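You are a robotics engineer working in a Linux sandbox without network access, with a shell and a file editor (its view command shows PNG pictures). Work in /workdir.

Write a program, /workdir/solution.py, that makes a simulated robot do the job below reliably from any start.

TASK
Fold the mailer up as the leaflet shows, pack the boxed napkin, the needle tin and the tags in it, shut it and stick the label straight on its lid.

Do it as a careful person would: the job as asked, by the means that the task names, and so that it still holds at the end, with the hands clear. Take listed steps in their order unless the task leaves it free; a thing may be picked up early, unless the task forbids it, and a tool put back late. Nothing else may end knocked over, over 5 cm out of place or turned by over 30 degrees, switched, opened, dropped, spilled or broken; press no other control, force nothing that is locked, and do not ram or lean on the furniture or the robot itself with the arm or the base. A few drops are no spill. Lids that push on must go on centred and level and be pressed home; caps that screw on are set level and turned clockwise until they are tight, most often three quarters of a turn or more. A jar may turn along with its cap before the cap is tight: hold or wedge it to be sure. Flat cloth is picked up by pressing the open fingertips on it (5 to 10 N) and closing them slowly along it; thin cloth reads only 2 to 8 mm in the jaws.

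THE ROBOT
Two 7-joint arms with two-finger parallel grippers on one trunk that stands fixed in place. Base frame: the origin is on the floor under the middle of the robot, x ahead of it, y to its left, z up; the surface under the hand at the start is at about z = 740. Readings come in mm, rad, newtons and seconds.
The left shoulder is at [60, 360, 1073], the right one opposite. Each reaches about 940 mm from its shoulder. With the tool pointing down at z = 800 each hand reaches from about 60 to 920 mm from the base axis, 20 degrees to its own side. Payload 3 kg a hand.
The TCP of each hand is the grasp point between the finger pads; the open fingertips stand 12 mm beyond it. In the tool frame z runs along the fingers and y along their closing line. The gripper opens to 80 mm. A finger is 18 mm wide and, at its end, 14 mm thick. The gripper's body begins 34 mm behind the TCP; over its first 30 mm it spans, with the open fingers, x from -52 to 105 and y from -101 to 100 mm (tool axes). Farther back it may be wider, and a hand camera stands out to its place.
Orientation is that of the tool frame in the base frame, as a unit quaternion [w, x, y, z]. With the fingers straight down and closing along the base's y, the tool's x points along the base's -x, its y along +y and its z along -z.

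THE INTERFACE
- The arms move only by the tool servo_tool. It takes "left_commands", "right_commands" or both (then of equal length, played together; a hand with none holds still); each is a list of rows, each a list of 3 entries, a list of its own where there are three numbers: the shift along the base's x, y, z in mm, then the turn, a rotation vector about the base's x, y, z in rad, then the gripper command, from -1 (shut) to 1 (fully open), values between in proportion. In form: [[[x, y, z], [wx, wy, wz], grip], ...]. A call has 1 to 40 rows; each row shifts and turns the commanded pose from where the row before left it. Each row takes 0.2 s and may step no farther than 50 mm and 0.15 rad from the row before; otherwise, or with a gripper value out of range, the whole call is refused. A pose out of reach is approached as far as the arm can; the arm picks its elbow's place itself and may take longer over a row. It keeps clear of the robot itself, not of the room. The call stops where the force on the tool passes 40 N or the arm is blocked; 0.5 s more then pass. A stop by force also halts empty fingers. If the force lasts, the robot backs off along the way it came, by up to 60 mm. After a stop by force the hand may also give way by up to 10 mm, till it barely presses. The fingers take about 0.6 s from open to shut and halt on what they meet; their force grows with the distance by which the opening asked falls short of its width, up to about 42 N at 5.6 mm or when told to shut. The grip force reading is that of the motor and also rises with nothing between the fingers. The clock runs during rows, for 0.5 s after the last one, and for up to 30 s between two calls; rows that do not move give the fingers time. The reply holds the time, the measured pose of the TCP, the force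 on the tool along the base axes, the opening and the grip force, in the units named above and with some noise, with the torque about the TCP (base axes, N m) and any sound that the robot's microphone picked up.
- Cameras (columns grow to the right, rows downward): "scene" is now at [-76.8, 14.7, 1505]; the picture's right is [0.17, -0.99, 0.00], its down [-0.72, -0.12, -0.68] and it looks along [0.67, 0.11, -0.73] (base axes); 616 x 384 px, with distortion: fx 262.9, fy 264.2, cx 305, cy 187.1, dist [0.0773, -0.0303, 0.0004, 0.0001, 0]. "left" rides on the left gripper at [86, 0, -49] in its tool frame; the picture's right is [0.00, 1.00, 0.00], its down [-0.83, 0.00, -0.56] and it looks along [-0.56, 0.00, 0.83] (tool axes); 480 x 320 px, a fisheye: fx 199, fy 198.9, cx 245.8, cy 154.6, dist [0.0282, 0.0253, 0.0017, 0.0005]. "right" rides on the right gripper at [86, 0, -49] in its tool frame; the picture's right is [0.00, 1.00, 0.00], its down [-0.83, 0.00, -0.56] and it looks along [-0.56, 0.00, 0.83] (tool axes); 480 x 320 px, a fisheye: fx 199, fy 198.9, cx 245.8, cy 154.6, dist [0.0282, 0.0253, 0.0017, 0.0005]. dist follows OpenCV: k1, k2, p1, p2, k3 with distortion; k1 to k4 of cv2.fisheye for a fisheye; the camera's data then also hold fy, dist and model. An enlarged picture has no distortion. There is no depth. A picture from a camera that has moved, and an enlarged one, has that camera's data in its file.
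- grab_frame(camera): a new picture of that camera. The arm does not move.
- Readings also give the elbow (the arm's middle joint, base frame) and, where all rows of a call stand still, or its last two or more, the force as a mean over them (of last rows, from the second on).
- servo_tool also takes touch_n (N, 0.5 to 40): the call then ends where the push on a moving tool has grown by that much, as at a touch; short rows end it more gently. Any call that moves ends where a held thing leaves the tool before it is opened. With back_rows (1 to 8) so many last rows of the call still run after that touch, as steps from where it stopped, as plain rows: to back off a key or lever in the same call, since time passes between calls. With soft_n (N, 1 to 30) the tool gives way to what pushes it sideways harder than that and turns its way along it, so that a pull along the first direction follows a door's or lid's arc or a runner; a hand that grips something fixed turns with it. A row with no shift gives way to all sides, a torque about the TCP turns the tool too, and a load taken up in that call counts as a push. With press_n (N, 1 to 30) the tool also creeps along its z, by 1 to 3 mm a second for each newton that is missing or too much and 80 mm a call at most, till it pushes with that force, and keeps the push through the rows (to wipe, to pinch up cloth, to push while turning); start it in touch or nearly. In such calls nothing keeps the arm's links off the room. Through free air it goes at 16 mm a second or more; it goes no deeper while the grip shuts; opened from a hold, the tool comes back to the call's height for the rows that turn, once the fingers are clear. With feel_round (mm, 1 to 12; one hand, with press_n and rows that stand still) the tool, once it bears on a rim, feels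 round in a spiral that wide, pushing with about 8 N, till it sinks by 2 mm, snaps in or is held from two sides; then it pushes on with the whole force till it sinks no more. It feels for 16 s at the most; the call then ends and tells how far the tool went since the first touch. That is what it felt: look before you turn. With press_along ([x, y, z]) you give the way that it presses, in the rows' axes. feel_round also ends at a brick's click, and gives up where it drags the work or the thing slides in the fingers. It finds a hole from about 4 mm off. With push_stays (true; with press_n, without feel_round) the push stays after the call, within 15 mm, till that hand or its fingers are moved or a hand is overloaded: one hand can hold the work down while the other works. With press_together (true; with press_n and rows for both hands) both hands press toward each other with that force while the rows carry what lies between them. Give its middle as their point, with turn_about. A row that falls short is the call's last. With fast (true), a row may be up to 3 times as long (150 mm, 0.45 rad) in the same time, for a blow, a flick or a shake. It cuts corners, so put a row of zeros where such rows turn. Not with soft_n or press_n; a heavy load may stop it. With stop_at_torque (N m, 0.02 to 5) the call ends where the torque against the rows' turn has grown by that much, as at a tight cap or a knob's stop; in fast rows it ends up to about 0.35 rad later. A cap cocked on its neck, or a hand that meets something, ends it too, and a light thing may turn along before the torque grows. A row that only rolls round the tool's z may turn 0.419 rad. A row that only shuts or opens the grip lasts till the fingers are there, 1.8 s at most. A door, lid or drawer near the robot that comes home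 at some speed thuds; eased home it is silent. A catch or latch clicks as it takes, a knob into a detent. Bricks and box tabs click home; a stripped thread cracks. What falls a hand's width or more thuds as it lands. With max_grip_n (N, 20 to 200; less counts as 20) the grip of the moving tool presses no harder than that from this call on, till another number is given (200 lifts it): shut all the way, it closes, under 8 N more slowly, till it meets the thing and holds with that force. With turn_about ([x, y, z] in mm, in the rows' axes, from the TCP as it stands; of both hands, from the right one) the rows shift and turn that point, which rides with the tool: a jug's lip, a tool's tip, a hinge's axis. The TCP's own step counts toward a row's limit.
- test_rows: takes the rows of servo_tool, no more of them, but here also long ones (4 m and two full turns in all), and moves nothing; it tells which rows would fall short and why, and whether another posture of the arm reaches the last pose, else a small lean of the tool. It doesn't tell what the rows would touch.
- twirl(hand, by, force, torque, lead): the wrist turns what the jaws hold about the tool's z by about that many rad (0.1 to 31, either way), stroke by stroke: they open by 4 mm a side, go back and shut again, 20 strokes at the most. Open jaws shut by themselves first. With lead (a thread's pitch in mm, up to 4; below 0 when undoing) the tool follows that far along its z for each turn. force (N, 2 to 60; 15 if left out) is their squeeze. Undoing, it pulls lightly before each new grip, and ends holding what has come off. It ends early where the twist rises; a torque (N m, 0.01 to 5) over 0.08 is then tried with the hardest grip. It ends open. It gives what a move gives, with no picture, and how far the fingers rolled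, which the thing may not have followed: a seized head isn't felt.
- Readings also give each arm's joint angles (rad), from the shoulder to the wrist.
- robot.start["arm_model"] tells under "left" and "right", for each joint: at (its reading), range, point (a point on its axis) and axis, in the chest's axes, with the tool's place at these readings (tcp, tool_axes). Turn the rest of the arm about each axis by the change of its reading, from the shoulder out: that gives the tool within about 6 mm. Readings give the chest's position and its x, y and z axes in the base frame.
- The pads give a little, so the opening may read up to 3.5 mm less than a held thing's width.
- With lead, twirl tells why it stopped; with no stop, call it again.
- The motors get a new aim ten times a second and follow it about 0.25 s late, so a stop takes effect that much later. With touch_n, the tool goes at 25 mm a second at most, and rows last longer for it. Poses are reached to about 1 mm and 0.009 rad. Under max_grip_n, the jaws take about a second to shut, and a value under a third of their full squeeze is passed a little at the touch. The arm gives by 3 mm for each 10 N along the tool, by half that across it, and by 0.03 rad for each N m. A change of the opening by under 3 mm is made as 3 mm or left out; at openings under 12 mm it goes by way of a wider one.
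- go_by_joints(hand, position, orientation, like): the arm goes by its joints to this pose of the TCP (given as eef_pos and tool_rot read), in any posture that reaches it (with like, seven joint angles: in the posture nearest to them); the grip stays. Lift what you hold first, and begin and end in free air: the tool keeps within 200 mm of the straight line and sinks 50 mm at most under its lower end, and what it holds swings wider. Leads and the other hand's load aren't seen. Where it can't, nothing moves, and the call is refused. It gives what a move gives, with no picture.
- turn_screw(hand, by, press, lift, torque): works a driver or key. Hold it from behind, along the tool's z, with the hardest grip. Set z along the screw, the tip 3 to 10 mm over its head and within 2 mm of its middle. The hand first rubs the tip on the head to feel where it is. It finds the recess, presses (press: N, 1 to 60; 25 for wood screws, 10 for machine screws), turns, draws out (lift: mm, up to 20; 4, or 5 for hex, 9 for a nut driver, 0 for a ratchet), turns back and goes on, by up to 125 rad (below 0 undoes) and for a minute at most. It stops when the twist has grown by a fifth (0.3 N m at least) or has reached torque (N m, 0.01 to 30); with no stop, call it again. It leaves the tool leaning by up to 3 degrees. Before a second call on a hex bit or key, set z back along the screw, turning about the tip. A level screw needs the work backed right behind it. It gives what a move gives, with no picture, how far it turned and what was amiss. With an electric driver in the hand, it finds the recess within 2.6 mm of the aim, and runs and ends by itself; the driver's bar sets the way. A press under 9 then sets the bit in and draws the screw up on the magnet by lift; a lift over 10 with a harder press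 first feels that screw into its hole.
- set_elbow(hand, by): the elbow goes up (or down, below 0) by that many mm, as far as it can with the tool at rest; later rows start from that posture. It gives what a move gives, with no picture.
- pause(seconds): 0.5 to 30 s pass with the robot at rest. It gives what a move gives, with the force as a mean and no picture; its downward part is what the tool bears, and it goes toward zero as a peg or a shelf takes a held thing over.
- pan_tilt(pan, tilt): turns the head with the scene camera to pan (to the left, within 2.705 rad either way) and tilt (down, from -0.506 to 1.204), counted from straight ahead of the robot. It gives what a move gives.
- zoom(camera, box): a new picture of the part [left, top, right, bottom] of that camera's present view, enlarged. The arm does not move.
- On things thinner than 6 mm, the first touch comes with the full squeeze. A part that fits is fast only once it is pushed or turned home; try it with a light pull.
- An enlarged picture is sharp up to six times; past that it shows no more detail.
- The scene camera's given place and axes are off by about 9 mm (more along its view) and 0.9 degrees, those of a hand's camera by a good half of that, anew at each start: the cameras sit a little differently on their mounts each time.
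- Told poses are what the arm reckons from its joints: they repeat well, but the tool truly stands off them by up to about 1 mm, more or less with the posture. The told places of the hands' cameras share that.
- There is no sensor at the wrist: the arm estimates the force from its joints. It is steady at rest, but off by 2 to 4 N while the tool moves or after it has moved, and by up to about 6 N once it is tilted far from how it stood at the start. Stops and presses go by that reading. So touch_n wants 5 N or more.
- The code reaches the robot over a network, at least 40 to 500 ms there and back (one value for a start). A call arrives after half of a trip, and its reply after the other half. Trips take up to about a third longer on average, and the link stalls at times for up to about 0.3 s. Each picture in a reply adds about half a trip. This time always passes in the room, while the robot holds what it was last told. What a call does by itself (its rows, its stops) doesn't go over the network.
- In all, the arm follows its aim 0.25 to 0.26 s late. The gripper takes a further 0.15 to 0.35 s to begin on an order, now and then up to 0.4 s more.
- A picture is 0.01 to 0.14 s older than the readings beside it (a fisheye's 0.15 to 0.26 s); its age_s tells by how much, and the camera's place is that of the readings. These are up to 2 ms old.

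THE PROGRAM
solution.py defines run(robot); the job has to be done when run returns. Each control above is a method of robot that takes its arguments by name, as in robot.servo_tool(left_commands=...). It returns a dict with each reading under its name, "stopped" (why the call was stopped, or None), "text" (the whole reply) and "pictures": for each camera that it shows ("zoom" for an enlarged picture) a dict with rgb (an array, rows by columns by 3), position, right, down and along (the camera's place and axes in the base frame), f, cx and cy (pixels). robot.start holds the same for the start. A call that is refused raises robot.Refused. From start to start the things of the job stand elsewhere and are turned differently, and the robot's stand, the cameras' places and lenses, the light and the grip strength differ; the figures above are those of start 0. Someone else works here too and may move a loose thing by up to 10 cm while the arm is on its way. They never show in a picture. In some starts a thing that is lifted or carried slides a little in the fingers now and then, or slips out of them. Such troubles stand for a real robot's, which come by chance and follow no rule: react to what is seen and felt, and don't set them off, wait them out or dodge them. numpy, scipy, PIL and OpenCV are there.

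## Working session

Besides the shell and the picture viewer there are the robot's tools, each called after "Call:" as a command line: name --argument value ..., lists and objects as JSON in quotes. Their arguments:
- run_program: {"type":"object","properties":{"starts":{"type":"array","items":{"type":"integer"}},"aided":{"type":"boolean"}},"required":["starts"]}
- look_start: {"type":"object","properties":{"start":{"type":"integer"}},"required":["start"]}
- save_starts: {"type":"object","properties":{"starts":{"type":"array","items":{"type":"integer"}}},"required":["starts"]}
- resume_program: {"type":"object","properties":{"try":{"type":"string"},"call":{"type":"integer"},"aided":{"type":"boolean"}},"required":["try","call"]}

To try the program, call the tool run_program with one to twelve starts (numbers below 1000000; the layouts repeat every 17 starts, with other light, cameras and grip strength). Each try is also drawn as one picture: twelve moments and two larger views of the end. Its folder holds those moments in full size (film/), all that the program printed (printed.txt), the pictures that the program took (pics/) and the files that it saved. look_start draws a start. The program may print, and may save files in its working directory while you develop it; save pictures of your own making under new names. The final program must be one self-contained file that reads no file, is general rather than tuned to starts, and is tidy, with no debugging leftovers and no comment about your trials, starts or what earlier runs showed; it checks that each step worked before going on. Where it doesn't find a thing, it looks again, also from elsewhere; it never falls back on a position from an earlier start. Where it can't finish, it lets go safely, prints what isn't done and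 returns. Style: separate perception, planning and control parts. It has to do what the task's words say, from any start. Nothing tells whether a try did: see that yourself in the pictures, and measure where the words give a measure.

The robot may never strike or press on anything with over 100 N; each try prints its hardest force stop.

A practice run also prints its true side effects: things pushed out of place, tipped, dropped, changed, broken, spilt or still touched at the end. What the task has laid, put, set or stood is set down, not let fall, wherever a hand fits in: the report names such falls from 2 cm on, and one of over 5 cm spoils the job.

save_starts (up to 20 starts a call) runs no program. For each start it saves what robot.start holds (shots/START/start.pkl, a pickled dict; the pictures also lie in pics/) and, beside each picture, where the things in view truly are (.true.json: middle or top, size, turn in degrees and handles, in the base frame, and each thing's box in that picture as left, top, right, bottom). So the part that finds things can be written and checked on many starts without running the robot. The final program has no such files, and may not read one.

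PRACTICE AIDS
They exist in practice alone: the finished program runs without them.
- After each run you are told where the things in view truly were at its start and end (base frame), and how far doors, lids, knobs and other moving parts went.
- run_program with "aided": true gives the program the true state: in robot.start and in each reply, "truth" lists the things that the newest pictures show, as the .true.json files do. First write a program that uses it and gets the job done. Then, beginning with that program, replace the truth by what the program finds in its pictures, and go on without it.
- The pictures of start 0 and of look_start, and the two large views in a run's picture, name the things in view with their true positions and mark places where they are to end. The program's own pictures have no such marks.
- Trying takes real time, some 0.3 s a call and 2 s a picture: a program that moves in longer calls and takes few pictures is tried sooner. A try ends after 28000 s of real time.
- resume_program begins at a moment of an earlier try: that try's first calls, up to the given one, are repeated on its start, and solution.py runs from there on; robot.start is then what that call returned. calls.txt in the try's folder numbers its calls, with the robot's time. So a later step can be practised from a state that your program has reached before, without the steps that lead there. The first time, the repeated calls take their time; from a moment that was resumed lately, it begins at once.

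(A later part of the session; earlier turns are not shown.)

```bash
cd /workdir && cat src/p1_geometry.py src/p2_perception.py
```

```text
"""Fold a roll-end mailer, pack three things in it, shut it and label it.

Lengths are in mm and angles in degrees. The mailer's frame lies on the table
under the middle of its base, with x toward its right wall and y toward its lid.
"""
import itertools
import re
from typing import NamedTuple

import cv2
import numpy as np
from scipy.optimize import least_squares
from scipy.spatial.transform import Rotation


class Trouble(Exception):
    """A step did not work."""


# =============================================================================
# Geometry and the shapes of the things
# =============================================================================

TABLE_Z = 740.0
HANDS = ("left", "right")


def sin(angle):
    return np.sin(np.radians(angle))


def cos(angle):
    return np.cos(np.radians(angle))


def wrap(angle, period=360.0):
    return (angle + period / 2) % period - period / 2


def unit(vectors):
    return vectors / np.maximum(np.linalg.norm(vectors, axis=-1, keepdims=True), 1e-9)


def turn(axis, angle):
    return cv2.Rodrigues(np.radians(angle) * np.array(axis, float))[0]


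def rx(angle):
    return turn((1, 0, 0), angle)


def ry(angle):
    return turn((0, 1, 0), angle)


def rz(angle):
    return turn((0, 0, 1), angle)


def grid(*axes):
    """Every combination of the given values, one to a row."""
    return np.stack(np.meshgrid(*axes, indexing="ij"), -1).reshape(-1, len(axes)).astype(float)


class Pose(NamedTuple):
    """Where a hand's TCP is, how it is turned and how far it is open (None: as before)."""

    position: np.ndarray
    axes: np.ndarray
    width: float = None

    def shifted(self, x=0.0, y=0.0, z=0.0):
        return self._replace(position=self.position + (x, y, z))

    def raised(self, z):
        return self.shifted(z=z)

    def drawn_back(self, distance):
        return self._replace(position=self.position - distance * self.axes[:, 2])

    def opened(self, width):
        return self._replace(width=width)


class Frame(NamedTuple):
    """A place and heading on the table."""

    x: float
    y: float
    yaw: float

    @property
    def origin(self):
        return np.array([self.x, self.y, TABLE_Z])

    @property
    def axes(self):
        return rz(self.yaw)

    def to_base(self, points):
        return self.origin + np.asarray(points, float) @ self.axes.T

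    def to_local(self, points):
        return (np.asarray(points, float) - self.origin) @ self.axes

    def place(self, pose):
        return Pose(self.to_base(pose.position), self.axes @ pose.axes, pose.width)

    def local(self, pose):
        return Pose(self.to_local(pose.position), self.axes.T @ pose.axes, pose.width)

    def moved(self, x, y, yaw=0.0):
        return Frame(*self.to_base((x, y, 0))[:2], self.yaw + yaw)

    def toward(self, other, share):
        return Frame(self.x + share * (other.x - self.x), self.y + share * (other.y - self.y),
                     self.yaw + share * wrap(other.yaw - self.yaw))

    def offset(self, other, radius=150.0):
        """How far apart the two frames put points within the radius."""
        return np.hypot(self.x - other.x, self.y - other.y) + radius * abs(np.radians(wrap(self.yaw - other.yaw)))


BASE = Frame(0.0, 0.0, 0.0)


def to_base_all(frames, points):
    """The points as each row (x, y, yaw) of frames places them."""
    x, y, yaw = np.asarray(frames, float).T[:, :, None]
    px, py, pz = np.asarray(points, float).T
    return np.stack([x + cos(yaw) * px - sin(yaw) * py, y + sin(yaw) * px + cos(yaw) * py, 0 * x + TABLE_Z + pz], -1)


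class Block(NamedTuple):
    """An upright box about the origin of a frame."""

    frame: Frame
    length: float
    width: float
    bottom: float
    top: float

    def corners(self):
        return self.frame.to_base(grid((-self.length / 2, self.length / 2), (-self.width / 2, self.width / 2),
                                       (self.bottom, self.top)))

    def distance(self, points):
        """How far the points are from the block and from the space under it."""
        beyond = np.abs(self.frame.to_local(points)) - (self.length / 2, self.width / 2, self.top)
        return np.linalg.norm(np.maximum(beyond, 0), axis=-1) + np.minimum(beyond.max(-1), 0)


def rim_samples(polygon, spacing):
    """Points along a convex polygon, and its outward direction at each."""
    polygon = np.array(polygon, float)
    points, outward = [], []
    for start, end in zip(polygon, np.roll(polygon, -1, 0)):
        count = max(1, round(np.linalg.norm(end - start) / spacing))
        normal = unit((end - start)[::-1] * (1, -1))
        normal *= np.sign(normal @ (start - polygon.mean(0)))
        points += [start + (end - start) * (k + 0.5) / count for k in range(count)]
        outward += [normal] * count
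    return np.array(points), np.array(outward)


class Panel(NamedTuple):
    parent: str
    crease: tuple
    axis: tuple
    outline: list


def mailer_panels():
    def mirrored(points, sx=1, sy=1):
        return [(sx * x, sy * y) for x, y in points]

    def across(half):
        return half + mirrored(half[::-1], sx=-1)

    def along(half):
        return half + mirrored(half[::-1], sy=-1)

    ear = [(85, 54.5), (132.4, 54.5), (132.4, 98), (108, 113.4), (85, 113.4)]
    wing = [(77, 118.5), (99, 128), (119, 143.5), (133.4, 163), (133.4, 190.4), (77, 211.2)]
    panels = {
        "base": Panel(None, (0, 0), (1, 0, 0), across([(88.2, -51.5), (88.2, 51.5)])),
        "front": Panel("base", (0, -51.5), (-1, 0, 0), across([(85, -116.5), (85, -51.5)])),
        "back": Panel("base", (0, 51.5), (1, 0, 0), across([(85, 51.5), (85, 116.5)])),
        "lid": Panel("back", (0, 116.5), (1, 0, 0), across([(77, 116.5), (77, 216.4)])),
        "tuck": Panel("lid", (0, 216.4), (1, 0, 0), across([(72.3, 216.4), (72.3, 257), (67, 270.5), (55, 276.4)])),
    }
    for sign, side in ((-1, "left"), (1, "right")):
        for name, parent, x, outline in (
                ("front ear", "front", 85, mirrored(ear, sy=-1)),
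                ("back ear", "back", 85, ear),
                ("wing", "lid", 77, wing),
                ("outer", "base", 88.2, along([(88.2, 52.5), (153.5, 52.5)])),
                ("top", side + " outer", 153.5, along([(153.5, 49), (160.3, 49)])),
                ("inner", side + " top", 160.3, along([(160.3, 48.6), (223.2, 45.6)]))):
            panels[f"{side} {name}"] = Panel(parent, (sign * x, 0), (0, -sign, 0), mirrored(outline, sx=sign))
    return panels


class Mailer:
    """The card's panels, hinged at their creases. Folds are angles by panel name."""

    CARD = 3.0
    PANELS = mailer_panels()
    SAMPLES = [rim_samples(panel.outline, 7.0) for panel in PANELS.values()]
    RIM = np.concatenate([points for points, _ in SAMPLES])
    OUTWARD = np.concatenate([outward for _, outward in SAMPLES])
    OWNER = np.concatenate([[k] * len(points) for k, (points, _) in enumerate(SAMPLES)])

    def __init__(self, folds):
        placed = {None: (np.array([0, 0, self.CARD / 2]), np.eye(3))}
        for name, panel in self.PANELS.items():
            origin, axes = placed[panel.parent]
            crease = np.array([*panel.crease, 0.0])
            fold = turn(panel.axis, folds.get(name, 0.0))
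            placed[name] = origin + axes @ (crease - fold @ crease), axes @ fold
        self.origins, self.axes = (np.array([placed[name][k] for name in self.PANELS]) for k in (0, 1))

    def points(self, owners, flat, height=0.0):
        """Where points of the flat blank have come to."""
        flat = np.column_stack([flat, np.broadcast_to(height, len(flat))])
        return self.origins[owners] + np.einsum("nij,nj->ni", self.axes[owners], flat)

    def rim(self, outside=0.0, height=0.0):
        return self.points(self.OWNER, self.RIM + outside * self.OUTWARD, height)

    @classmethod
    def belongs(cls, *names):
        return np.isin(cls.OWNER, [list(cls.PANELS).index(name) for name in names])


BOARD_TOP, FEEDER_TOP, ITEM_HEIGHT, LID_TOP = 6.0, 81.0, 16.0, 68.0
LABEL_WIDTH, LABEL_LENGTH = 50.0, 75.0
ITEMS = {"boxed napkin": (120.0, 50.0), "needle tin": (55.0, 33.0), "tags": (55.0, 38.0)}


def feeder_under(label):
    """The feeder, given the label that it offers. The label's free end points along its -y."""
    return Block(label.frame.moved(0, 46), 120.0, 118.0, BOARD_TOP, FEEDER_TOP)


def open_box(frame):
    """The room that the formed box takes up, with its lid laid back."""
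    return Block(frame.moved(0, 60), 182.0, 228.0, 0.0, 125.0)


def resting(item, board):
    """The item at the height of what it lies on."""
    bottom = BOARD_TOP if board.distance(item.corners() * (1, 1, 0) + (0, 0, TABLE_Z)).min() < -3 else 0.0
    return item._replace(bottom=bottom, top=bottom + ITEM_HEIGHT)


# =============================================================================
# Perception
# =============================================================================

TEAL, WOOD = 0.12, -0.065
WOOD_COLOUR = np.array([1.25, 1.0, 0.75])
MOUNT_SPREAD = np.array([6, 6, 10, 0.6, 0.6, 0.6])


class Camera:
    """What is learnt about a camera: its colour gains and the errors of its told place and tilt."""

    def __init__(self, picture):
        self.gains, self.errors = np.ones(3), np.zeros(6)
        view = View(self, picture)
        pixels = view.project(grid(np.arange(480, 900, 10), np.arange(-550, 600, 10), [TABLE_Z]))
        colours = np.stack([view.read(channel, pixels) for channel in view.channels], -1)
        colours = colours[colours.sum(1) > 120]
        if len(colours) > 100:
            shares = colours / colours.mean(1, keepdims=True)
            warmth = shares[:, 0] - shares[:, 2]
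            self.gains = WOOD_COLOUR / np.median(shares[warmth > np.percentile(warmth, 55)], 0)


class View:
    """A picture with its colour maps. An enlarged picture names the whole one that it is a part of."""

    def __init__(self, camera, picture, whole=None):
        self.camera, self.picture = camera, picture
        self.axes = np.array([picture["right"], picture["down"], picture["along"]])
        self.carrier = self.axes if whole is None else whole.axes
        self.channels = red, green, blue = cv2.split((picture["rgb"] * camera.gains).astype(np.float32))
        self.shape = red.shape
        self.light = (red + green + blue) / 3
        self.cyan = (green + blue) / 2 - red
        total = cv2.GaussianBlur(3 * self.light, (0, 0), 0.7) + 12
        self.teal = cv2.GaussianBlur(self.cyan, (0, 0), 0.7) / total
        self.yellow = cv2.GaussianBlur((red + green) / 2 - blue, (0, 0), 0.7) / total

    @property
    def position(self):
        return self.picture["position"] + self.camera.errors[:3] @ self.carrier

    def project(self, points):
        tilt = turn(self.camera.errors[3:] @ self.carrier, 1.0)
        x, y, z = np.moveaxis((np.asarray(points, float) - self.position) @ (tilt @ self.axes.T), -1, 0)
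        lens = self.picture
        if lens.get("model") == "fisheye":
            radius = np.maximum(np.hypot(x, y), 1e-9)
            angle = np.minimum(np.arctan2(radius, z), 1.7)
            scale = angle * np.polyval([*lens["dist"][3::-1], 1], angle ** 2) / radius
            a, b = x * scale, y * scale
        else:
            a, b = (np.clip(v / np.maximum(z, 1.0), -1.5, 1.5) for v in (x, y))
            if lens.get("dist") is not None:
                k1, k2, p1, p2, k3 = lens["dist"]
                r2 = a * a + b * b
                scale = np.polyval([k3, k2, k1, 1], r2)
                a, b = (a * scale + 2 * p1 * a * b + p2 * (r2 + 2 * a * a),
                        b * scale + 2 * p2 * a * b + p1 * (r2 + 2 * b * b))
        return np.stack([a, b], -1) * (lens["f"], lens.get("fy", lens["f"])) + (lens["cx"], lens["cy"])

    def scale(self, points):
        """Pixels to a millimetre at the points."""
        return self.picture["f"] / np.linalg.norm(points - self.position, axis=-1)

    @staticmethod
    def read(image, pixels):
        """The image's values at the pixels, and 0 outside it."""
        flat = pixels.reshape(-1, 2).astype(np.float32)
        rows = np.resize(flat, (len(flat) // 1024 + 1, 1024, 2))
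        return cv2.remap(image, rows, None, cv2.INTER_LINEAR).ravel()[:len(flat)].reshape(pixels.shape[:-1])

    def cover(self, polygons):
        """A mask of the pixels that polygons in space cover."""
        mask = np.zeros(self.shape, np.float32)
        for polygon in polygons:
            cv2.fillPoly(mask, [np.round(self.project(polygon) * 16).astype(np.int32)], 1.0, shift=4)
        return mask

    def verdict(self, points):
        """1 where the card's colour shows at the points, -1 for the table's, else 0."""
        teal = self.read(self.teal, self.project(points))
        return (teal > TEAL) * 1.0 - (teal < WOOD)


class Outline:
    """The mailer's silhouette as one view ought to show it, matched with the edges that it does show."""

    def __init__(self, view, frame, folds, reach):
        mailer = Mailer(folds)
        faces = np.array([frame.to_base(mailer.rim(height=k * Mailer.CARD / 2)) for k in (-1, 1)])
        pixels = view.project(faces)
        middle = view.project(frame.to_base(mailer.rim()))
        ahead = mailer.points(Mailer.OWNER, Mailer.RIM + Mailer.OUTWARD[:, ::-1] * (1, -1))
        normal = unit(view.project(frame.to_base(ahead)) - middle)[:, ::-1] * (1, -1)
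        outward = view.project(frame.to_base(mailer.rim(outside=1.0))) - middle
        normal *= np.sign((normal * outward).sum(1))[:, None]
        face = (pixels * normal).sum(-1).argmax(0)
        pixels = pixels[face, np.arange(len(face))]
        scale = view.scale(faces[0])
        cover = view.cover(rim[Mailer.OWNER == k] for rim in faces for k in range(len(Mailer.PANELS)))

        def beside(image, steps):
            return view.read(image, pixels[:, None] + normal[:, None] * steps[..., None])

        margin = np.maximum(3.0, 3.5 * scale)[:, None]
        free = beside(cover, margin * (0.7, 1.5)).max(1) < 0.5
        inner, outer = beside(view.teal, margin * (-1, 1)).T
        self.wrong = free & ((inner < WOOD) & (beside(cover, -1.5 * margin)[:, 0] > 0.5) | (outer > TEAL))
        self.right = free & (inner > TEAL) & (outer < WOOD)

        span = int(reach * scale.max()) + 6
        steps = np.arange(-span, span + 1.0)[None]
        teal, cyan = beside(view.teal, steps), beside(view.cyan, steps)
        edge = ((teal[:, :-7] > TEAL) & (teal[:, 1:-6] > TEAL) & (teal[:, 6:-1] < WOOD) & (teal[:, 7:] < WOOD)
                & (cyan[:, 3:-4] + cyan[:, 3:-4] >= cyan[:, :-7] + cyan[:, 7:])
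                & (cyan[:, 4:-3] + cyan[:, 4:-3] < cyan[:, :-7] + cyan[:, 7:]))
        first = np.where(edge, np.abs(steps[:, 3:-4] + 0.5), np.inf).argmin(1)
        window = np.take_along_axis(cyan, first[:, None] + np.arange(8), 1)
        high, low = window[:, :2].mean(1), window[:, 6:].mean(1)
        gap = steps[0, first] + 1.6 + (window[:, 2:6] - low[:, None]).sum(1) / np.maximum(high - low, 1.0)
        self.found = free & edge.any(1) & (np.abs(gap) < reach * scale + 1.0)

        self.view, self.normal = view, normal[self.found]
        self.height = ((face - 0.5) * Mailer.CARD)[self.found]
        self.edge = ((pixels * normal).sum(1) + gap)[self.found]
        self.noise = np.hypot(0.35, 0.5 * scale[self.found])

    def errors(self, frame, mailer):
        points = mailer.points(Mailer.OWNER[self.found], Mailer.RIM[self.found], self.height)
        return ((self.view.project(frame.to_base(points)) * self.normal).sum(1) - self.edge) / self.noise


class Sighting(NamedTuple):
    """The mailer as it was seen: how many outline points agree, and the share that do not."""

    frame: Frame
    folds: dict
    support: int
    misfit: float

    @property
    def trusted(self):
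        return self.support >= 25 and self.misfit < 0.2


def fit_mailer(views, frame, folds, loose=None, calibrate=(), reaches=(14, 9, 5, 3)):
    """Fit the mailer's place to the views, and with it the folds in loose (name: spread) and some cameras' errors."""
    loose = loose or {}
    prior = np.array([*frame, *(folds.get(name, 0.0) for name in loose), *np.zeros(6 * len(calibrate))])
    spread = np.array([8, 8, 3, *loose.values(), *np.tile(MOUNT_SPREAD, len(calibrate))])
    guess = np.concatenate([prior[:3 + len(loose)], *(camera.errors for camera in calibrate)])

    def unpack(values):
        for camera, errors in zip(calibrate, values[3 + len(loose):].reshape(-1, 6)):
            camera.errors = errors
        return Frame(*values[:3]), {**folds, **dict(zip(loose, values[3:]))}

    def residuals(values, outlines, tolerance):
        place, angles = unpack(values)
        mailer = Mailer(angles)
        seen = np.concatenate([outline.errors(place, mailer) for outline in outlines])
        return np.concatenate([tolerance * np.arcsinh(seen / tolerance), (values - prior) / spread])

    for reach in reaches:
        outlines = [Outline(view, *unpack(guess), reach) for view in views]
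        guess = least_squares(residuals, guess, args=(outlines, reach / 3), x_scale=spread, max_nfev=6).x
    place, angles = unpack(guess)
    outlines = [Outline(view, place, angles, reaches[-1]) for view in views]
    right, wrong = sum(o.right.sum() for o in outlines), sum(o.wrong.sum() for o in outlines)
    return Sighting(place, angles, right, wrong / max(right + wrong, 1))


def agreement(views, frame, folds):
    """Pixels of card less pixels of table under the mailer's silhouette."""
    rim = frame.to_base(Mailer(folds).rim())
    polygons = [rim[Mailer.OWNER == k] for k in range(len(Mailer.PANELS))]
    return sum((view.cover(polygons) * ((view.teal > TEAL) * 1.0 - (view.teal < WOOD))).sum() for view in views)


def search_mailer(views, folds, frames):
    """The row of frames that best puts the mailer's outline between teal and table."""
    mailer = Mailer(folds)
    inside, outside = mailer.rim(outside=-9.0)[::4], mailer.rim(outside=12.0)[::2]
    score = np.zeros(len(frames))
    for view in views:
        typical = Frame(*np.median(frames, 0))
        rim = typical.to_base(mailer.rim())
        cover = view.cover(rim[Mailer.OWNER == k] for k in range(len(Mailer.PANELS)))
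        around = outside[view.read(cover, view.project(typical.to_base(outside))) < 0.5]
        for part in np.array_split(np.arange(len(frames)), len(frames) // 2000 + 1):
            score[part] += view.verdict(to_base_all(frames[part], inside)).mean(1)
            score[part] -= view.verdict(to_base_all(frames[part], around)).sum(1) / max(len(around), 1)
    return Frame(*frames[score.argmax()])


def find_blank(view):
    """The flat blank anywhere on the table, or None."""
    cells = grid(np.arange(250, 1050, 10), np.arange(-600, 750, 10), [TABLE_Z])
    teal = (view.verdict(cells) > 0).reshape(80, -1).astype(np.uint8)
    count, _, stats, centres = cv2.connectedComponentsWithStats(cv2.erode(teal, np.ones((5, 5))))
    if count < 2:
        return None
    column, row = centres[1 + stats[1:, cv2.CC_STAT_AREA].argmax()]
    near = np.arange(-108, 109, 12)
    coarse = search_mailer([view], {}, grid(250 + 10 * row + near, -600 + 10 * column + near, np.arange(-180, 180, 6)))
    sighting = fit_mailer([view], coarse, {}, reaches=(25, 18, 12, 8))
    return sighting.frame if sighting.support >= 60 and sighting.misfit < 0.35 else None


def likeness(view, name):
    """For each pixel, from -1 to 1: does it look like that thing?"""
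    wood = view.light[(view.teal < WOOD) & (view.yellow > 0.08)]
    light = view.light / (np.percentile(wood, 70) if len(wood) > 200 else np.percentile(view.light, 80))
    pale = [(0.06 - view.yellow) / 0.03, (view.teal + 0.07) / 0.03]
    signs = {"board": [(view.teal + 0.04) / 0.04],
             "feeder": [(0.5 - light) / 0.1, (0.1 - view.teal) / 0.03, (0.03 - view.yellow) / 0.03],
             "tags": [(view.yellow - 0.175) / 0.035],
             "needle tin": [(view.teal - 0.105) / 0.04],
             "boxed napkin": [(0.014 - view.teal) / 0.02, (light - 0.5) / 0.1, *pale],
             "label": [(0.07 - view.teal) / 0.05, (light - 0.72) / 0.25, *pale]}[name]
    return np.clip(np.min(signs, 0), -1, 1).astype(np.float32)


def block_scores(view, image, block, frames, bands):
    """For each row of frames, from -1 to 1: how well the block's silhouette fits the image."""
    rim, outward = rim_samples(Block(BASE, *block[1:]).corners()[[0, 2, 6, 4], :2], max(block.length / 10, 2 * bands[0]))
    edge = to_base_all(frames, np.column_stack([rim, np.full(len(rim), block.top)]))
    out = to_base_all(frames, np.column_stack([rim + outward, np.full(len(rim), block.top)])) - edge
    edge[..., 2] -= (((view.position - edge) * out).sum(-1) > 0) * (block.top - block.bottom)
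    pixels = view.project(edge)
    across = view.project(edge + out) - pixels
    steps = [view.read(image, pixels - band * across) - view.read(image, pixels + band * across) for band in bands]
    return np.mean(steps, (0, 2)) / 2


def find_block(views, name, block, span=12.0, turns=8.0):
    """The block at its best place within span and turns of where it was, and how well it fits there."""
    images = [likeness(view, name) for view in views]
    step = min(block.width / 6, max(span / 4, 1.5))
    while True:
        turn_step = np.degrees(step / (0.5 * max(block.length, block.width)))
        shifts = step * np.arange(-np.ceil(span / step), np.ceil(span / step) + 1)
        frames = block.frame + grid(shifts, shifts, np.linspace(-turns, turns, 1 + 2 * round(turns / turn_step)))
        bands = (max(1.0, step), max(2.5, 2 * step))
        scores = np.concatenate([np.mean([block_scores(view, image, block, part, bands)
                                          for view, image in zip(views, images)], 0)
                                 for part in np.array_split(frames, len(frames) // 4000 + 1)])
        block = block._replace(frame=Frame(*frames[scores.argmax()]))
        if step < 0.6:
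            return block, np.mean([block_scores(view, image, block, [block.frame], (3.0, 5.0))
                                   for view, image in zip(views, images)])
        span, turns, step = 1.5 * step, min(turns, 1.5 * turn_step), step / 2.5


def find_board(view):
    """The order board, with its y toward the feeder, or None."""
    frames = grid(np.arange(380, 900, 14), np.arange(-450, 60, 14), np.arange(-180, 180, 10))
    patches = (("feeder", 1, grid((-44, 44), (52, 95, 140), [FEEDER_TOP])),
               ("feeder", 1, grid((-20, 20), (108, 140), [FEEDER_TOP])),
               ("label", 1, grid((-12, 12), (28, 50, 72), [FEEDER_TOP])),
               ("board", 1, grid((-80, 0, 80), (-145, -90), [BOARD_TOP])),
               ("board", -1, grid((-115, 115), (-170, -100), [0])))
    scores = sum(sign * view.read(likeness(view, name), view.project(to_base_all(frames, points))).mean(1)
                 for name, sign, points in patches)
    board = Block(Frame(*frames[scores.argmax()]), 190.0, 320.0, 0.0, BOARD_TOP)
    board, score = find_block([view], "board", board, span=24, turns=12)
    return board if scores.max() > 2.5 and score > 0.4 else None


class Room:
    """A map of the table: its front edge, and how far each spot is from walls and things other than the job's."""

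    CELL, CORNER, SIZE = 8.0, np.array([200.0, -900.0]), (120, 205)

    def __init__(self, scene, views, blank, board):
        cells = grid(*(self.CORNER[k] + self.CELL * np.arange(self.SIZE[k]) for k in (0, 1)), [TABLE_Z])
        x, y = cells[:, :2].T.reshape(2, *self.SIZE)
        near_blank = cv2.dilate(self._paint(blank.to_base(Mailer({}).rim()), Mailer.OWNER), np.ones((5, 5))) > 0
        near_board = board.distance(cells).reshape(self.SIZE) < 30
        lit = scene.read(scene.light * (scene.teal < WOOD), scene.project(cells)).reshape(self.SIZE)
        profile = np.percentile(lit[:, np.abs(y[0]) < 560], 70, axis=1)
        self.edge = x[np.argmax(profile > 0.78 * np.median(profile[40:70])), 0]
        wood = np.any([view.verdict(cells) < 0 for view in views], 0).reshape(self.SIZE)
        taken = ~(wood | near_blank | near_board)
        first = np.argmax(x[:, 0] > self.edge + 30)
        taken[:first] = taken[first] & (y[0] < -400)
        taken = cv2.morphologyEx(taken.astype(np.uint8), cv2.MORPH_OPEN, np.ones((4, 4)))
        labels = cv2.connectedComponents(taken)[1]
        tall = (taken > 0) & np.isin(labels, np.concatenate([labels[-1], labels[:, 0]]))
        self._to_any, self._to_tall = self._distances(taken > 0), self._distances(tall)

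    def _paint(self, points, owners):
        mask = np.zeros(self.SIZE, np.uint8)
        for owner in set(owners):
            cv2.fillPoly(mask, [np.round(self._cells(points[owners == owner])).astype(np.int32)], 1)
        return mask

    def _cells(self, points):
        return ((points[..., :2] - self.CORNER) / self.CELL)[..., ::-1]

    def _distances(self, mask):
        outside, inside = (cv2.distanceTransform(part.astype(np.uint8), cv2.DIST_L2, 5) for part in (~mask, mask))
        return (outside - inside - 0.5) * self.CELL

    def clearance(self, points):
        cells = np.clip(self._cells(points), 0, np.array(self.SIZE[::-1]) - 1)
        over_flat_things = np.maximum(View.read(self._to_any, cells), 3 * (points[..., 2] - TABLE_Z - 10))
        return np.minimum(View.read(self._to_tall, cells), over_flat_things)
```

```bash
cd /workdir && cat src/p3_planning.py src/p4_moves.py
```

```text
# =============================================================================
# Planning: the hands and arms
# =============================================================================

TIP = (0.0, 0.0, 12.0)
FINGER_HALF, FINGER_THICK, FINGER_POINTS = 8.7, 14.0, 20
FINGERS_DOWN = np.array([[0.0, -1, 0], [-1, 0, 0], [0, 0, -1]])


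def tool(spin=0.0, lean_x=0.0, lean_y=0.0):
    """Fingers down. At spin 0 they close along x and the camera looks toward y; the hand's body leans to x and y."""
    return rx(-lean_y) @ ry(lean_x) @ rz(spin) @ FINGERS_DOWN


def touching(point, axes, width=None, part=TIP):
    """The pose that puts a part of the hand (in tool axes) on the point."""
    return Pose(np.asarray(point, float) - axes @ np.asarray(part, float), axes, width)


def standing(point, axes, width=0.0):
    """The pose that puts the lowest edge or corner of the fingertips on the point."""
    low = -np.sign(axes[2, :2]) * (np.abs(axes[2, :2]) > 0.03) * (FINGER_HALF, width / 2 + FINGER_THICK)
    return touching(point, axes, width, (*low, TIP[2]))


def hand_points(pose):
    """Points on the outside of a hand: fingers, body, back box, camera and wrist."""
    half = (pose.width or 0.0) / 2
    points = np.concatenate([
        grid((-9, 9), (-half - 14, -half, half, half + 14), (12, 0)),
        grid((-10, 10), (-half - 25, half + 25), (-15,)),
        grid((-23, 23), np.linspace(-101, 101, 9), (-34,)),
        grid((-30, 30), np.linspace(-101, 101, 5), (-52, -100)),
        grid((-54,), (-20, 20), (-47, -84)),
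        grid((77, 110), (-15, 15), (-49, -85)),
        grid((-35, 35), (-35, 35), (-150, -220))])
    return pose.position + points @ pose.axes.T


class Arm:
    """An arm's kinematics, from the model that the robot gives."""

    def __init__(self, start, hand):
        model = start["arm_model"][hand]
        chest, axes = np.array(start["chest position"]), np.array(start["chest axes"])
        self.rest, self.limits = np.array(model["at"]), np.array(model["range"])
        self.points, self.axes = chest + np.array(model["point"]) @ axes, np.array(model["axis"]) @ axes
        self.tcp, self.tool = chest + np.array(model["tcp"]) @ axes, (np.array(model["tool_axes"]) @ axes).T
        self.mirror = 1 if hand == "left" else -1
        self.shoulder, elbow, wrist = self.points[[1, 3, 5]]
        self.upper_arm, self.forearm = np.linalg.norm(elbow - self.shoulder), np.linalg.norm(wrist - elbow)
        self.hand_length = (self.tcp - wrist) @ self.tool[:, 2]
        self.wrist_offset = np.linalg.norm(np.cross(self.tcp - wrist, self.tool[:, 2]))

    def forward(self, angles):
        rotation, shift, points, axes = np.eye(3), np.zeros(3), [], []
        for point, axis, angle in zip(self.points, self.axes, np.degrees(angles - self.rest)):
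            points.append(rotation @ point + shift)
            axes.append(rotation @ axis)
            step = turn(axis, angle)
            shift, rotation = shift + rotation @ (point - step @ point), rotation @ step
        return Pose(rotation @ self.tcp + shift, rotation @ self.tool), np.array(points), np.array(axes)

    def solve(self, pose, angles, margin=0.05):
        """Joint angles near the given ones that reach the pose, or None."""
        low, high = self.limits[:, 0] + margin, self.limits[:, 1] - margin
        angles = np.clip(angles, low, high)
        for _ in range(40):
            now, points, axes = self.forward(angles)
            error = np.concatenate([(pose.position - now.position) / 300,
                                    cv2.Rodrigues(pose.axes @ now.axes.T)[0].ravel()])
            if np.abs(error).max() < 2e-3:
                return angles
            jacobian = np.hstack([np.cross(axes, now.position - points) / 300, axes]).T
            for _ in range(2):
                step = jacobian.T @ np.linalg.solve(jacobian @ jacobian.T + 2e-3 * np.eye(6), error)
                jacobian[:, (angles + step < low) | (angles + step > high)] = 0
            angles = np.clip(angles + step * min(1.0, 0.4 / max(np.abs(step).max(), 1e-9)), low, high)
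        return None

    def room(self, angles):
        """How far the joints are from their stops, and the elbow and wrist from being stretched or low, in rad."""
        points = self.forward(angles)[1]
        stretch = self.upper_arm + self.forearm - np.linalg.norm(points[5] - self.shoulder)
        return min(np.abs(angles[:, None] - self.limits).min(), stretch / 100, (points[3, 2] - self.shoulder[2] + 60) / 300,
                   (points[5, 2] - TABLE_Z - 100) / 100)

    def upright(self, positions, axes):
        """With the elbow up: the distance from shoulder to wrist, the wrist's bend (as a sine) and its roll."""
        along = axes[..., 2]
        flange = positions - self.hand_length * along - self.shoulder
        radial = unit(flange * (1, 1, 0))

        def across(direction):
            return unit(direction - (direction * along).sum(-1, keepdims=True) * along)

        wrist = flange - self.wrist_offset * across(radial)
        span = np.linalg.norm(wrist, axis=-1)
        corner = (span ** 2 + self.forearm ** 2 - self.upper_arm ** 2) / (2 * span * self.forearm)
        pitch = (np.arcsin(wrist[..., 2] / span) - np.arccos(np.clip(corner, -1, 1)))[..., None]
        forearm = np.cos(pitch) * unit(wrist * (1, 1, 0)) + np.sin(pitch) * np.array([0, 0, 1])
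        side = across(forearm + 0.3 * radial)
        roll = -self.mirror * np.arctan2((side * axes[..., 1]).sum(-1), -(side * axes[..., 0]).sum(-1))
        middle = self.limits[6].mean()
        return span, (forearm * across(radial)).sum(-1), middle + wrap(roll - middle, 2 * np.pi)

    def strain(self, positions, axes):
        """0 for poses in easy reach, and over 1 where they get out of reach."""
        span, bend, roll = self.upright(positions, axes)
        roll_room = np.diff(self.limits[6])[0] / 2 - np.abs(roll - self.limits[6].mean())
        shortfalls = ((span - (self.upper_arm + self.forearm - 32)) / 25, (265 - span) / 35,
                      (-0.15 - bend) / 0.25, (0.2 - roll_room) / 0.15)
        return sum(np.maximum(shortfall, 0) ** 2 for shortfall in shortfalls)

    def posture(self, pose):
        """Roughly the joint angles for the pose with the elbow up."""
        x, y, _ = pose.position - self.hand_length * pose.axes[:, 2] - self.shoulder
        return np.array([-self.mirror * np.arctan2(y, x), 0.3, 0, 2.1, 0, 0.9, self.upright(*pose[:2])[2]])


# =============================================================================
# Planning: the ways of the hands round the card, in the mailer's frame
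# =============================================================================

SIDES = {"left": -1, "right": 1}
OTHER = {"left": "right", "right": "left"}


class Task(NamedTuple):
    """A piece of work: where the mailer best lies for it, the hands' key poses and the spots that need the table."""

    nominal: Frame
    poses: list
    borne: list = ()


def between(points, count):
    """Evenly spaced points along each leg of a polyline, without its start."""
    points = np.array(points, float)
    return [a + (b - a) * k / count for a, b in zip(points, points[1:]) for k in range(1, count + 1)]


class Flap:
    """Fingertip poses round a flap that lies flat, by the angle to which it is lifted about its crease."""

    def __init__(self, crease, outward, length, width):
        self.crease, self.axes = np.array([*crease, 0.0]), rz(outward + 90)
        self.length, self.width = length, width
        self.outward = -self.axes[:, 1]

    def pose(self, inward, height, lean, part=(-FINGER_HALF, 0, TIP[2])):
        return touching(self.crease + self.axes @ (0, inward, height), self.axes @ tool(0, 0, -lean), self.width, part)

    def _edge(self, angle):
        return -self.length * cos(angle) - 1.5 * sin(angle), 1.5 - 1.5 * cos(angle) + self.length * sin(angle)

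    def at_edge(self, angle, push, height):
        """The fingertips' side against the flap's edge."""
        inward, up = self._edge(angle)
        return self.pose(inward + push, up + height, -1.5)

    def off_edge(self, angle):
        return self.pose(-(self.length + 8) * cos(angle), (self.length + 8) * sin(angle), -1.5)

    def under(self, angle, lean, push):
        """The fingers reaching down past the edge, which slides on them."""
        inward, up = self._edge(angle)
        return self.pose(inward + push + 18 * sin(lean), max(up - 18 * cos(lean), 1 + 17.4 * sin(lean)), lean)

    def on_face(self, angle, radius, lean):
        """The fingertips against the flap's outer face."""
        off = 1.5 + FINGER_HALF * abs(sin(angle + lean))
        return self.pose(-radius * cos(angle) - off * sin(angle), 1.5 + radius * sin(angle) - off * cos(angle), lean, TIP)


class Crease(NamedTuple):
    """How one hand folds a flap past its place, so that it springs back to rest, while the other holds the card."""

    panel: str
    hand: str
    flap: Flap
    hold: Pose
    end: float
    rest: float
    radius: float
    leans: tuple
    push: float = 12.0

    def ready(self):
        return {self.hand: self.flap.at_edge(0, -9, 0), OTHER[self.hand]: self.hold}

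    def sweep(self):
        return [self.flap.under(angle, self.leans[0], push) for angle, push in [(20, -6)] + [(a, 0.5) for a in range(20, 77, 5)]]

    def over(self):
        return [self.flap.on_face(angle, np.interp(angle, (80, 130), (self.flap.length - 18, self.radius)),
                                  np.interp(angle, (80, 125), self.leans))
                for angle in np.linspace(80, self.end, int((self.end - 80) / 7) + 2)]

    def pressed(self, beyond, depth):
        return self.flap.on_face(self.end + beyond, self.radius, self.leans[1]).raised(-depth)

    def release(self):
        return [self.flap.on_face(angle, self.radius + 2, self.leans[1])
                for angle in np.linspace(self.end - 20, self.rest - 18, 5)]

    def task(self, nominal):
        poses = [(self.hand, pose) for pose in (self.ready()[self.hand], self.sweep()[-1], self.over()[-1])]
        spots = [pose.position + pose.axes @ (0, side * (pose.width / 2 + 7), 12)
                 for pose in self.ready().values() for side in (-1, 1)]
        return Task(nominal, poses + [(OTHER[self.hand], self.hold)], spots)


def holding(x, y, axes, width):
    return standing((x, y, Mailer.CARD), axes, width)


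CREASES = {crease.panel: crease for crease in (
    Crease("left inner", "left", Flap((-158, 0), 180, 65.5, 44), holding(55, 0, tool(90, 25), 50), 170, 90, 42, (0, 0)),
    Crease("right inner", "right", Flap((158, 0), 0, 65.5, 44), holding(-15, 0, tool(-90, -8), 50), 170, 90, 42, (0, 20)),
    Crease("right wing", "right", Flap((77, 175), 0, 56.4, 2), holding(-45, 175, tool(-90, -25), 40), 170, 95, 38, (0, 25)),
    Crease("left wing", "left", Flap((-77, 175), 180, 56.4, 2), holding(45, 175, tool(90, 25), 2), 170, 95, 38, (0, 25)),
    Crease("tuck", "left", Flap((0, 216.4), 90, 60, 44), holding(0, 138, tool(0, 0, -25), 50), 122, 67, 40, (22, 25)),
    Crease("front", "right", Flap((0, -51.5), -90, 65, 44), holding(0, 38, tool(-180, 0, 25), 50), 150, 88, 46, (22, 28), 13))}
FRONT_STOP = Flap((-25, -51.5), -90, 65, 44)


def in_corner(sx, sy, axes, slack=3.0):
    """Shut fingers on the table in the notch between an ear and an outer wall of the flat blank."""
    face = grid(np.linspace(-FINGER_HALF, FINGER_HALF, 5), np.linspace(-14, 14, 5), [TIP[2]]) @ axes.T
    floor = face[:, 2].min()
    extent = (face[face[:, 2] < floor + 2, :2] * (sx, sy)).min(0)
    return Pose(np.array([*((np.array([132.4, 52.5]) + slack - extent) * (sx, sy)), -floor]), axes, 0.0)


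def on_inner_wall(hand, lean=0.0, width=0.0):
    """A pinch on the upright inner wall of the hand's side, while the outer wall lies flat."""
    side = SIDES[hand]
    return touching((side * (159.5 + 34.5 * sin(lean)), 0, 1.5 + 34.5 * cos(lean) - lean / 3), tool(0, side * lean), width)


def handles(folds):
    """The hands and open poses by which the mailer can be held, as far as it is folded."""
    if folds.get("left outer"):
        return [(hand, touching((0, -51.5, 53), tool(spin), 24.0)) for hand in HANDS for spin in (-90, 90)]
    return [(hand, on_inner_wall(hand, width=50.0)) for hand in HANDS if folds.get(hand + " inner")]


def on_wing(back, lid, x=-77.0, height=22.0, width=0.0, spin=-180):
    """A pinch on a folded wing, which steers the lid and the back wall by their angles."""
    hinge = np.array([x, 51.5 + 65 * cos(back), 1.5 + 65 * sin(back)])
    return Pose(hinge + rx(back + lid) @ (0, 50, height), rx(back + lid) @ tool(spin), width)


def wing_path(*angles):
    return [on_wing(back, lid) for back, lid in between(angles, 6)]


class Ear:
    """One finger wipes an ear of an upright wall inward, and then presses it onto that wall."""

    RADIUS = 32.0

    def __init__(self, hand, end):
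        self.sx, self.sy = SIDES[hand], 1 if end == "back" else -1
        self.panel, self.wall, self.wall_rest = f"{hand} {end} ear", end, 69 if end == "back" else 76
        self.width = 62.0 if end == "back" else 32.0
        self.crease = np.array([self.sx * 85, self.sy * 51.5, 38])

    def _point(self, angle, radius, off):
        return self.crease + (self.sx, self.sy, 0) * (rz(-angle) @ (radius, off, 0))

    def wipe(self, angle, off=1.5, width=None):
        width = width or (self.width if self.sy > 0 else 16.0)
        return touching(self._point(angle, self.RADIUS, off - width / 2), tool(self.sx * self.sy * (90 - angle)), width)

    def press(self, angle):
        radius = self.RADIUS - np.interp(angle, (90, 130, 172), (FINGER_HALF, 4, 2))
        point = self._point(angle, radius, 1.5) - (self.sx * self.width / 2, self.sy * FINGER_HALF, 0)
        return touching(point, tool(), self.width)

    def ready(self):
        return self.wipe(0, 50, 76)

    def close_in(self):
        return [self.wipe(0, off, max(width, self.width)) for off, width in ((42, 68), (34, 62), (26, 46), (18, 32))] \
            + [self.wipe(0, 10), self.wipe(0)]

    def quarter(self):
        return [self.wipe(angle) for angle in range(10, 91, 10)]

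    def over(self):
        return [self.press(90)] + [self.press(angle) for angle in range(90, 180, 8)] + [self.press(176).shifted(y=self.sy * 7)]

    def release(self):
        return [self.press(angle) for angle in range(170, 89, -20)]


class Side:
    """Raising an outer wall, rolling its inner wall in over the ears and pressing the tab home."""

    def __init__(self, hand):
        self.side = SIDES[hand]

    def lift(self, angle, lean, width=0.0, reach=36.0):
        """A pinch on the inner wall, with the outer wall at the angle."""
        x, z = 88.2 + 72.1 * cos(angle) - reach * sin(lean), 1.5 + 72.1 * sin(angle) + reach * cos(lean)
        return touching((self.side * x, 22, z), tool(0, -self.side * lean), width)

    def outer_finger(self, x, z, width, lean=0.0):
        return touching((self.side * x, 6, z), tool(0, self.side * lean), width, (0, -self.side * width / 2, TIP[2]))

    def palm(self, z, lean, width=15.0):
        return touching((self.side * 84, 6, z), tool(0, self.side * lean), width, (0, 0, -34))

    def front_hold(self, angle=91.0, width=0.0):
        """The other hand's pinch on the front wall."""
        tilt = rx(90 - angle)
        return touching((0, -51.5, 1.5) + tilt @ (-self.side * 48, 0, 44.5), tilt @ tool(self.side * 90, -self.side * 34), width)

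    def raising(self):
        return [self.lift(angle, min(0, (40 - angle) * 0.6)) for angle in range(8, 89, 8)]

    def _inner_finger(self, x, z):
        return self.outer_finger(x + FINGER_THICK + 62, z, 62)

    def behind(self):
        return [self._inner_finger(165, 140), self._inner_finger(165, 98)]

    def rolling(self):
        return [self._inner_finger(x, z) for x, z in ((110, 100), (60, 100), (42, 92), (32, 78))]

    def straddling(self):
        return [self.outer_finger(31 + FINGER_THICK + width, z, width) for z, width in ((60, 62), (50, 52), (40, 46), (29, 45))]

    def squeezing(self):
        return [self.outer_finger(90, 29, width, 2) for width in (45, 40, 35, 30, 25, 20, 15, 15, 15)]


def round_lid(angle, radius, edge, lean=0.0):
    """A corner of the shut fingers about the lid's hinge: angle 0 is straight back, edge 1 the corner toward the back."""
    return touching((0, 51.5 + radius * cos(angle), 66.5 + radius * sin(angle)), tool(-90, 0, lean), 0.0,
                    (0, FINGER_THICK * edge, TIP[2]))


def on_lid(z):
    """The hand's flank on the lid's front, with the fingers before the box."""
    return touching((0, -56, z), tool(-90, 0, -2), 0.0, (0, 25, -34))


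WALL_HOLD = touching((89.7, 0, 68), tool(90, 35), 66.0, (-1, 0, TIP[2]))


class Grip(NamedTuple):
    """A way to take an item, in its own frame: where along it, the hand's spin, and its lean about the closing line."""

    item: Block
    offset: float
    spin: float
    lean: float = 0.0

    @property
    def span(self):
        return self.item.width if self.spin % 180 else self.item.length

    def at(self, height, width):
        return touching((self.offset, 0, height + FINGER_HALF * abs(sin(self.lean)) / 2), tool(self.spin) @ ry(self.lean), width)

    def around(self, room=20.0):
        return self.at(max(self.item.bottom + 6, BOARD_TOP + 2.5), self.span + room)

    def in_box(self, level, turned):
        """Over the stack of items. The hand's body has to stay above the walls."""
        grip = self._replace(offset=-self.offset, spin=self.spin + 180) if turned else self
        return grip.at(max(24, Mailer.CARD + level * ITEM_HEIGHT + 7), 0.0)


def grips(item, offsets, leans=(0,)):
    if item.length > 80:
        return [Grip(item, *way) for way in itertools.product(offsets, (-90, 90), leans)]
    return [Grip(item, 0, *way) for way in itertools.product((-90, 90, 0, 180), leans)]


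class Shift(NamedTuple):
    """A way to move an item to a better spot: the hand's first and last pose in its frame, and whether it grips."""

    cost: float
    start: Pose
    end: Pose
    gripped: bool
    goal: Frame


def pushing(item, heading, distance, spin, lean_along, lean_across):
    """Shut fingers behind an item, and where they have pushed it by the distance."""
    behind = (item.width if heading % 180 else item.length) / 2 + FINGER_THICK
    axes = rz(heading) @ tool(spin, lean_along, lean_across)
    height = BOARD_TOP + 2.5 + np.abs(axes[2, :2]) @ (FINGER_HALF, FINGER_THICK)
    return [touching(rz(heading) @ (x - behind, 0, height), axes, 0.0) for x in (-10, distance)]


class LabelGrip(NamedTuple):
    """A nearly level hand that pinches a label's free end and bends it upward. It comes askew by the slant."""

    slant: float

    @property
    def slope(self):
        return np.interp(abs(self.slant), (0, 25, 45, 60), (30, 33, 40, 46))

    def at(self, x, y, z, width=0.0, lifted=0.0):
        """The middle of the pads by the label's middle line, or lifted off that toward the upper finger."""
        axes = max((rx(-self.slope) @ rz(self.slant) @ tool(spin, 0, -90) for spin in (90, -90)), key=lambda axes: axes[2, 0])
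        point = np.array([x + self.slant / 4.5, y, z]) + rx(-self.slope) @ (0, 0, lifted)
        return touching(point, axes, width, (0, 0, 5))

    def at_feeder(self, y, z, width=0.0):
        return self.at(0, y, FEEDER_TOP + z, width)

    def at_lid(self, y, z, width=0.0):
        return self.at(LABEL_PLACE[0], LABEL_PLACE[1] + y, LID_TOP + z, width, width / 2)

    def taking(self):
        return [self.at_feeder(-70, 130, 36), self.at_feeder(-65, 4, 36), self.at_feeder(-30, 3, 36), self.at_feeder(-20, 130)]

    def laying(self):
        return [self.at_lid(-20, 150), self.at_lid(-23.5, 21), self.at_lid(-80, 21, 12)]

    def pin(self, z):
        """The other hand's fingertips on the label's far end."""
        return standing((LABEL_PLACE[0], LABEL_PLACE[1] + 28, LID_TOP + z), rz(self.slant) @ tool(0, 0, 38))


LABEL_PLACE = (20.0, 1.5)


def on_label(x, y, z):
    return touching((LABEL_PLACE[0] + x, LABEL_PLACE[1] + y, LID_TOP + z), tool(), 0.0)


def crease_task(nominal, *panels):
    tasks = [CREASES[panel].task(nominal) for panel in panels]
    return Task(nominal, sum((task.poses for task in tasks), []), sum((task.borne for task in tasks), []))


def back_task():
    front = CREASES["front"].task(Frame(500, 220, -35))
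    wing = [("left", on_wing(*angles)) for angles in ((0, 0), (65, -72), (160, -145))]
    return front._replace(poses=front.poses + wing + [("right", FRONT_STOP.pose(-14, 12, 30))])


def ears_task(hand):
    poses = [(hand, pose) for ear in (Ear(hand, "back"), Ear(hand, "front"))
             for pose in (ear.ready(), ear.wipe(90), ear.press(176))]
    nominal = Frame(500, 215, -65) if hand == "right" else Frame(500, 230, -105)
    return Task(nominal, poses + [(OTHER[hand], on_inner_wall(OTHER[hand], 12))], [(0, 0, 0)])


def side_task(hand):
    side = Side(hand)
    poses = [(hand, pose) for pose in (side.lift(0, 0, 50), side.raising()[-1], side.behind()[-1], side.palm(55, -9))]
    return Task(Frame(530, 210, -90), poses + [(OTHER[hand], side.front_hold(82, 50))], grid((-88, 88), (-35,), (0,)))


def box_task(label_grip):
    """Packing, shutting and labelling. The box is turned so that the hand with the label can come to it."""
    poses = [("left", pose) for pose in (round_lid(16, 150, -1), round_lid(178, 106, 1, -10), on_lid(63), label_grip.pin(0))]
    poses += [("right", WALL_HOLD), ("right", touching((20, 0, 24), tool(90), 55))]
    yaw = -90 + np.clip(label_grip.slant, -30, 15) - label_grip.slant
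    return Task(Frame(540, 200, yaw), poses, grid((-88, 88), (-45,), (0,)))
```

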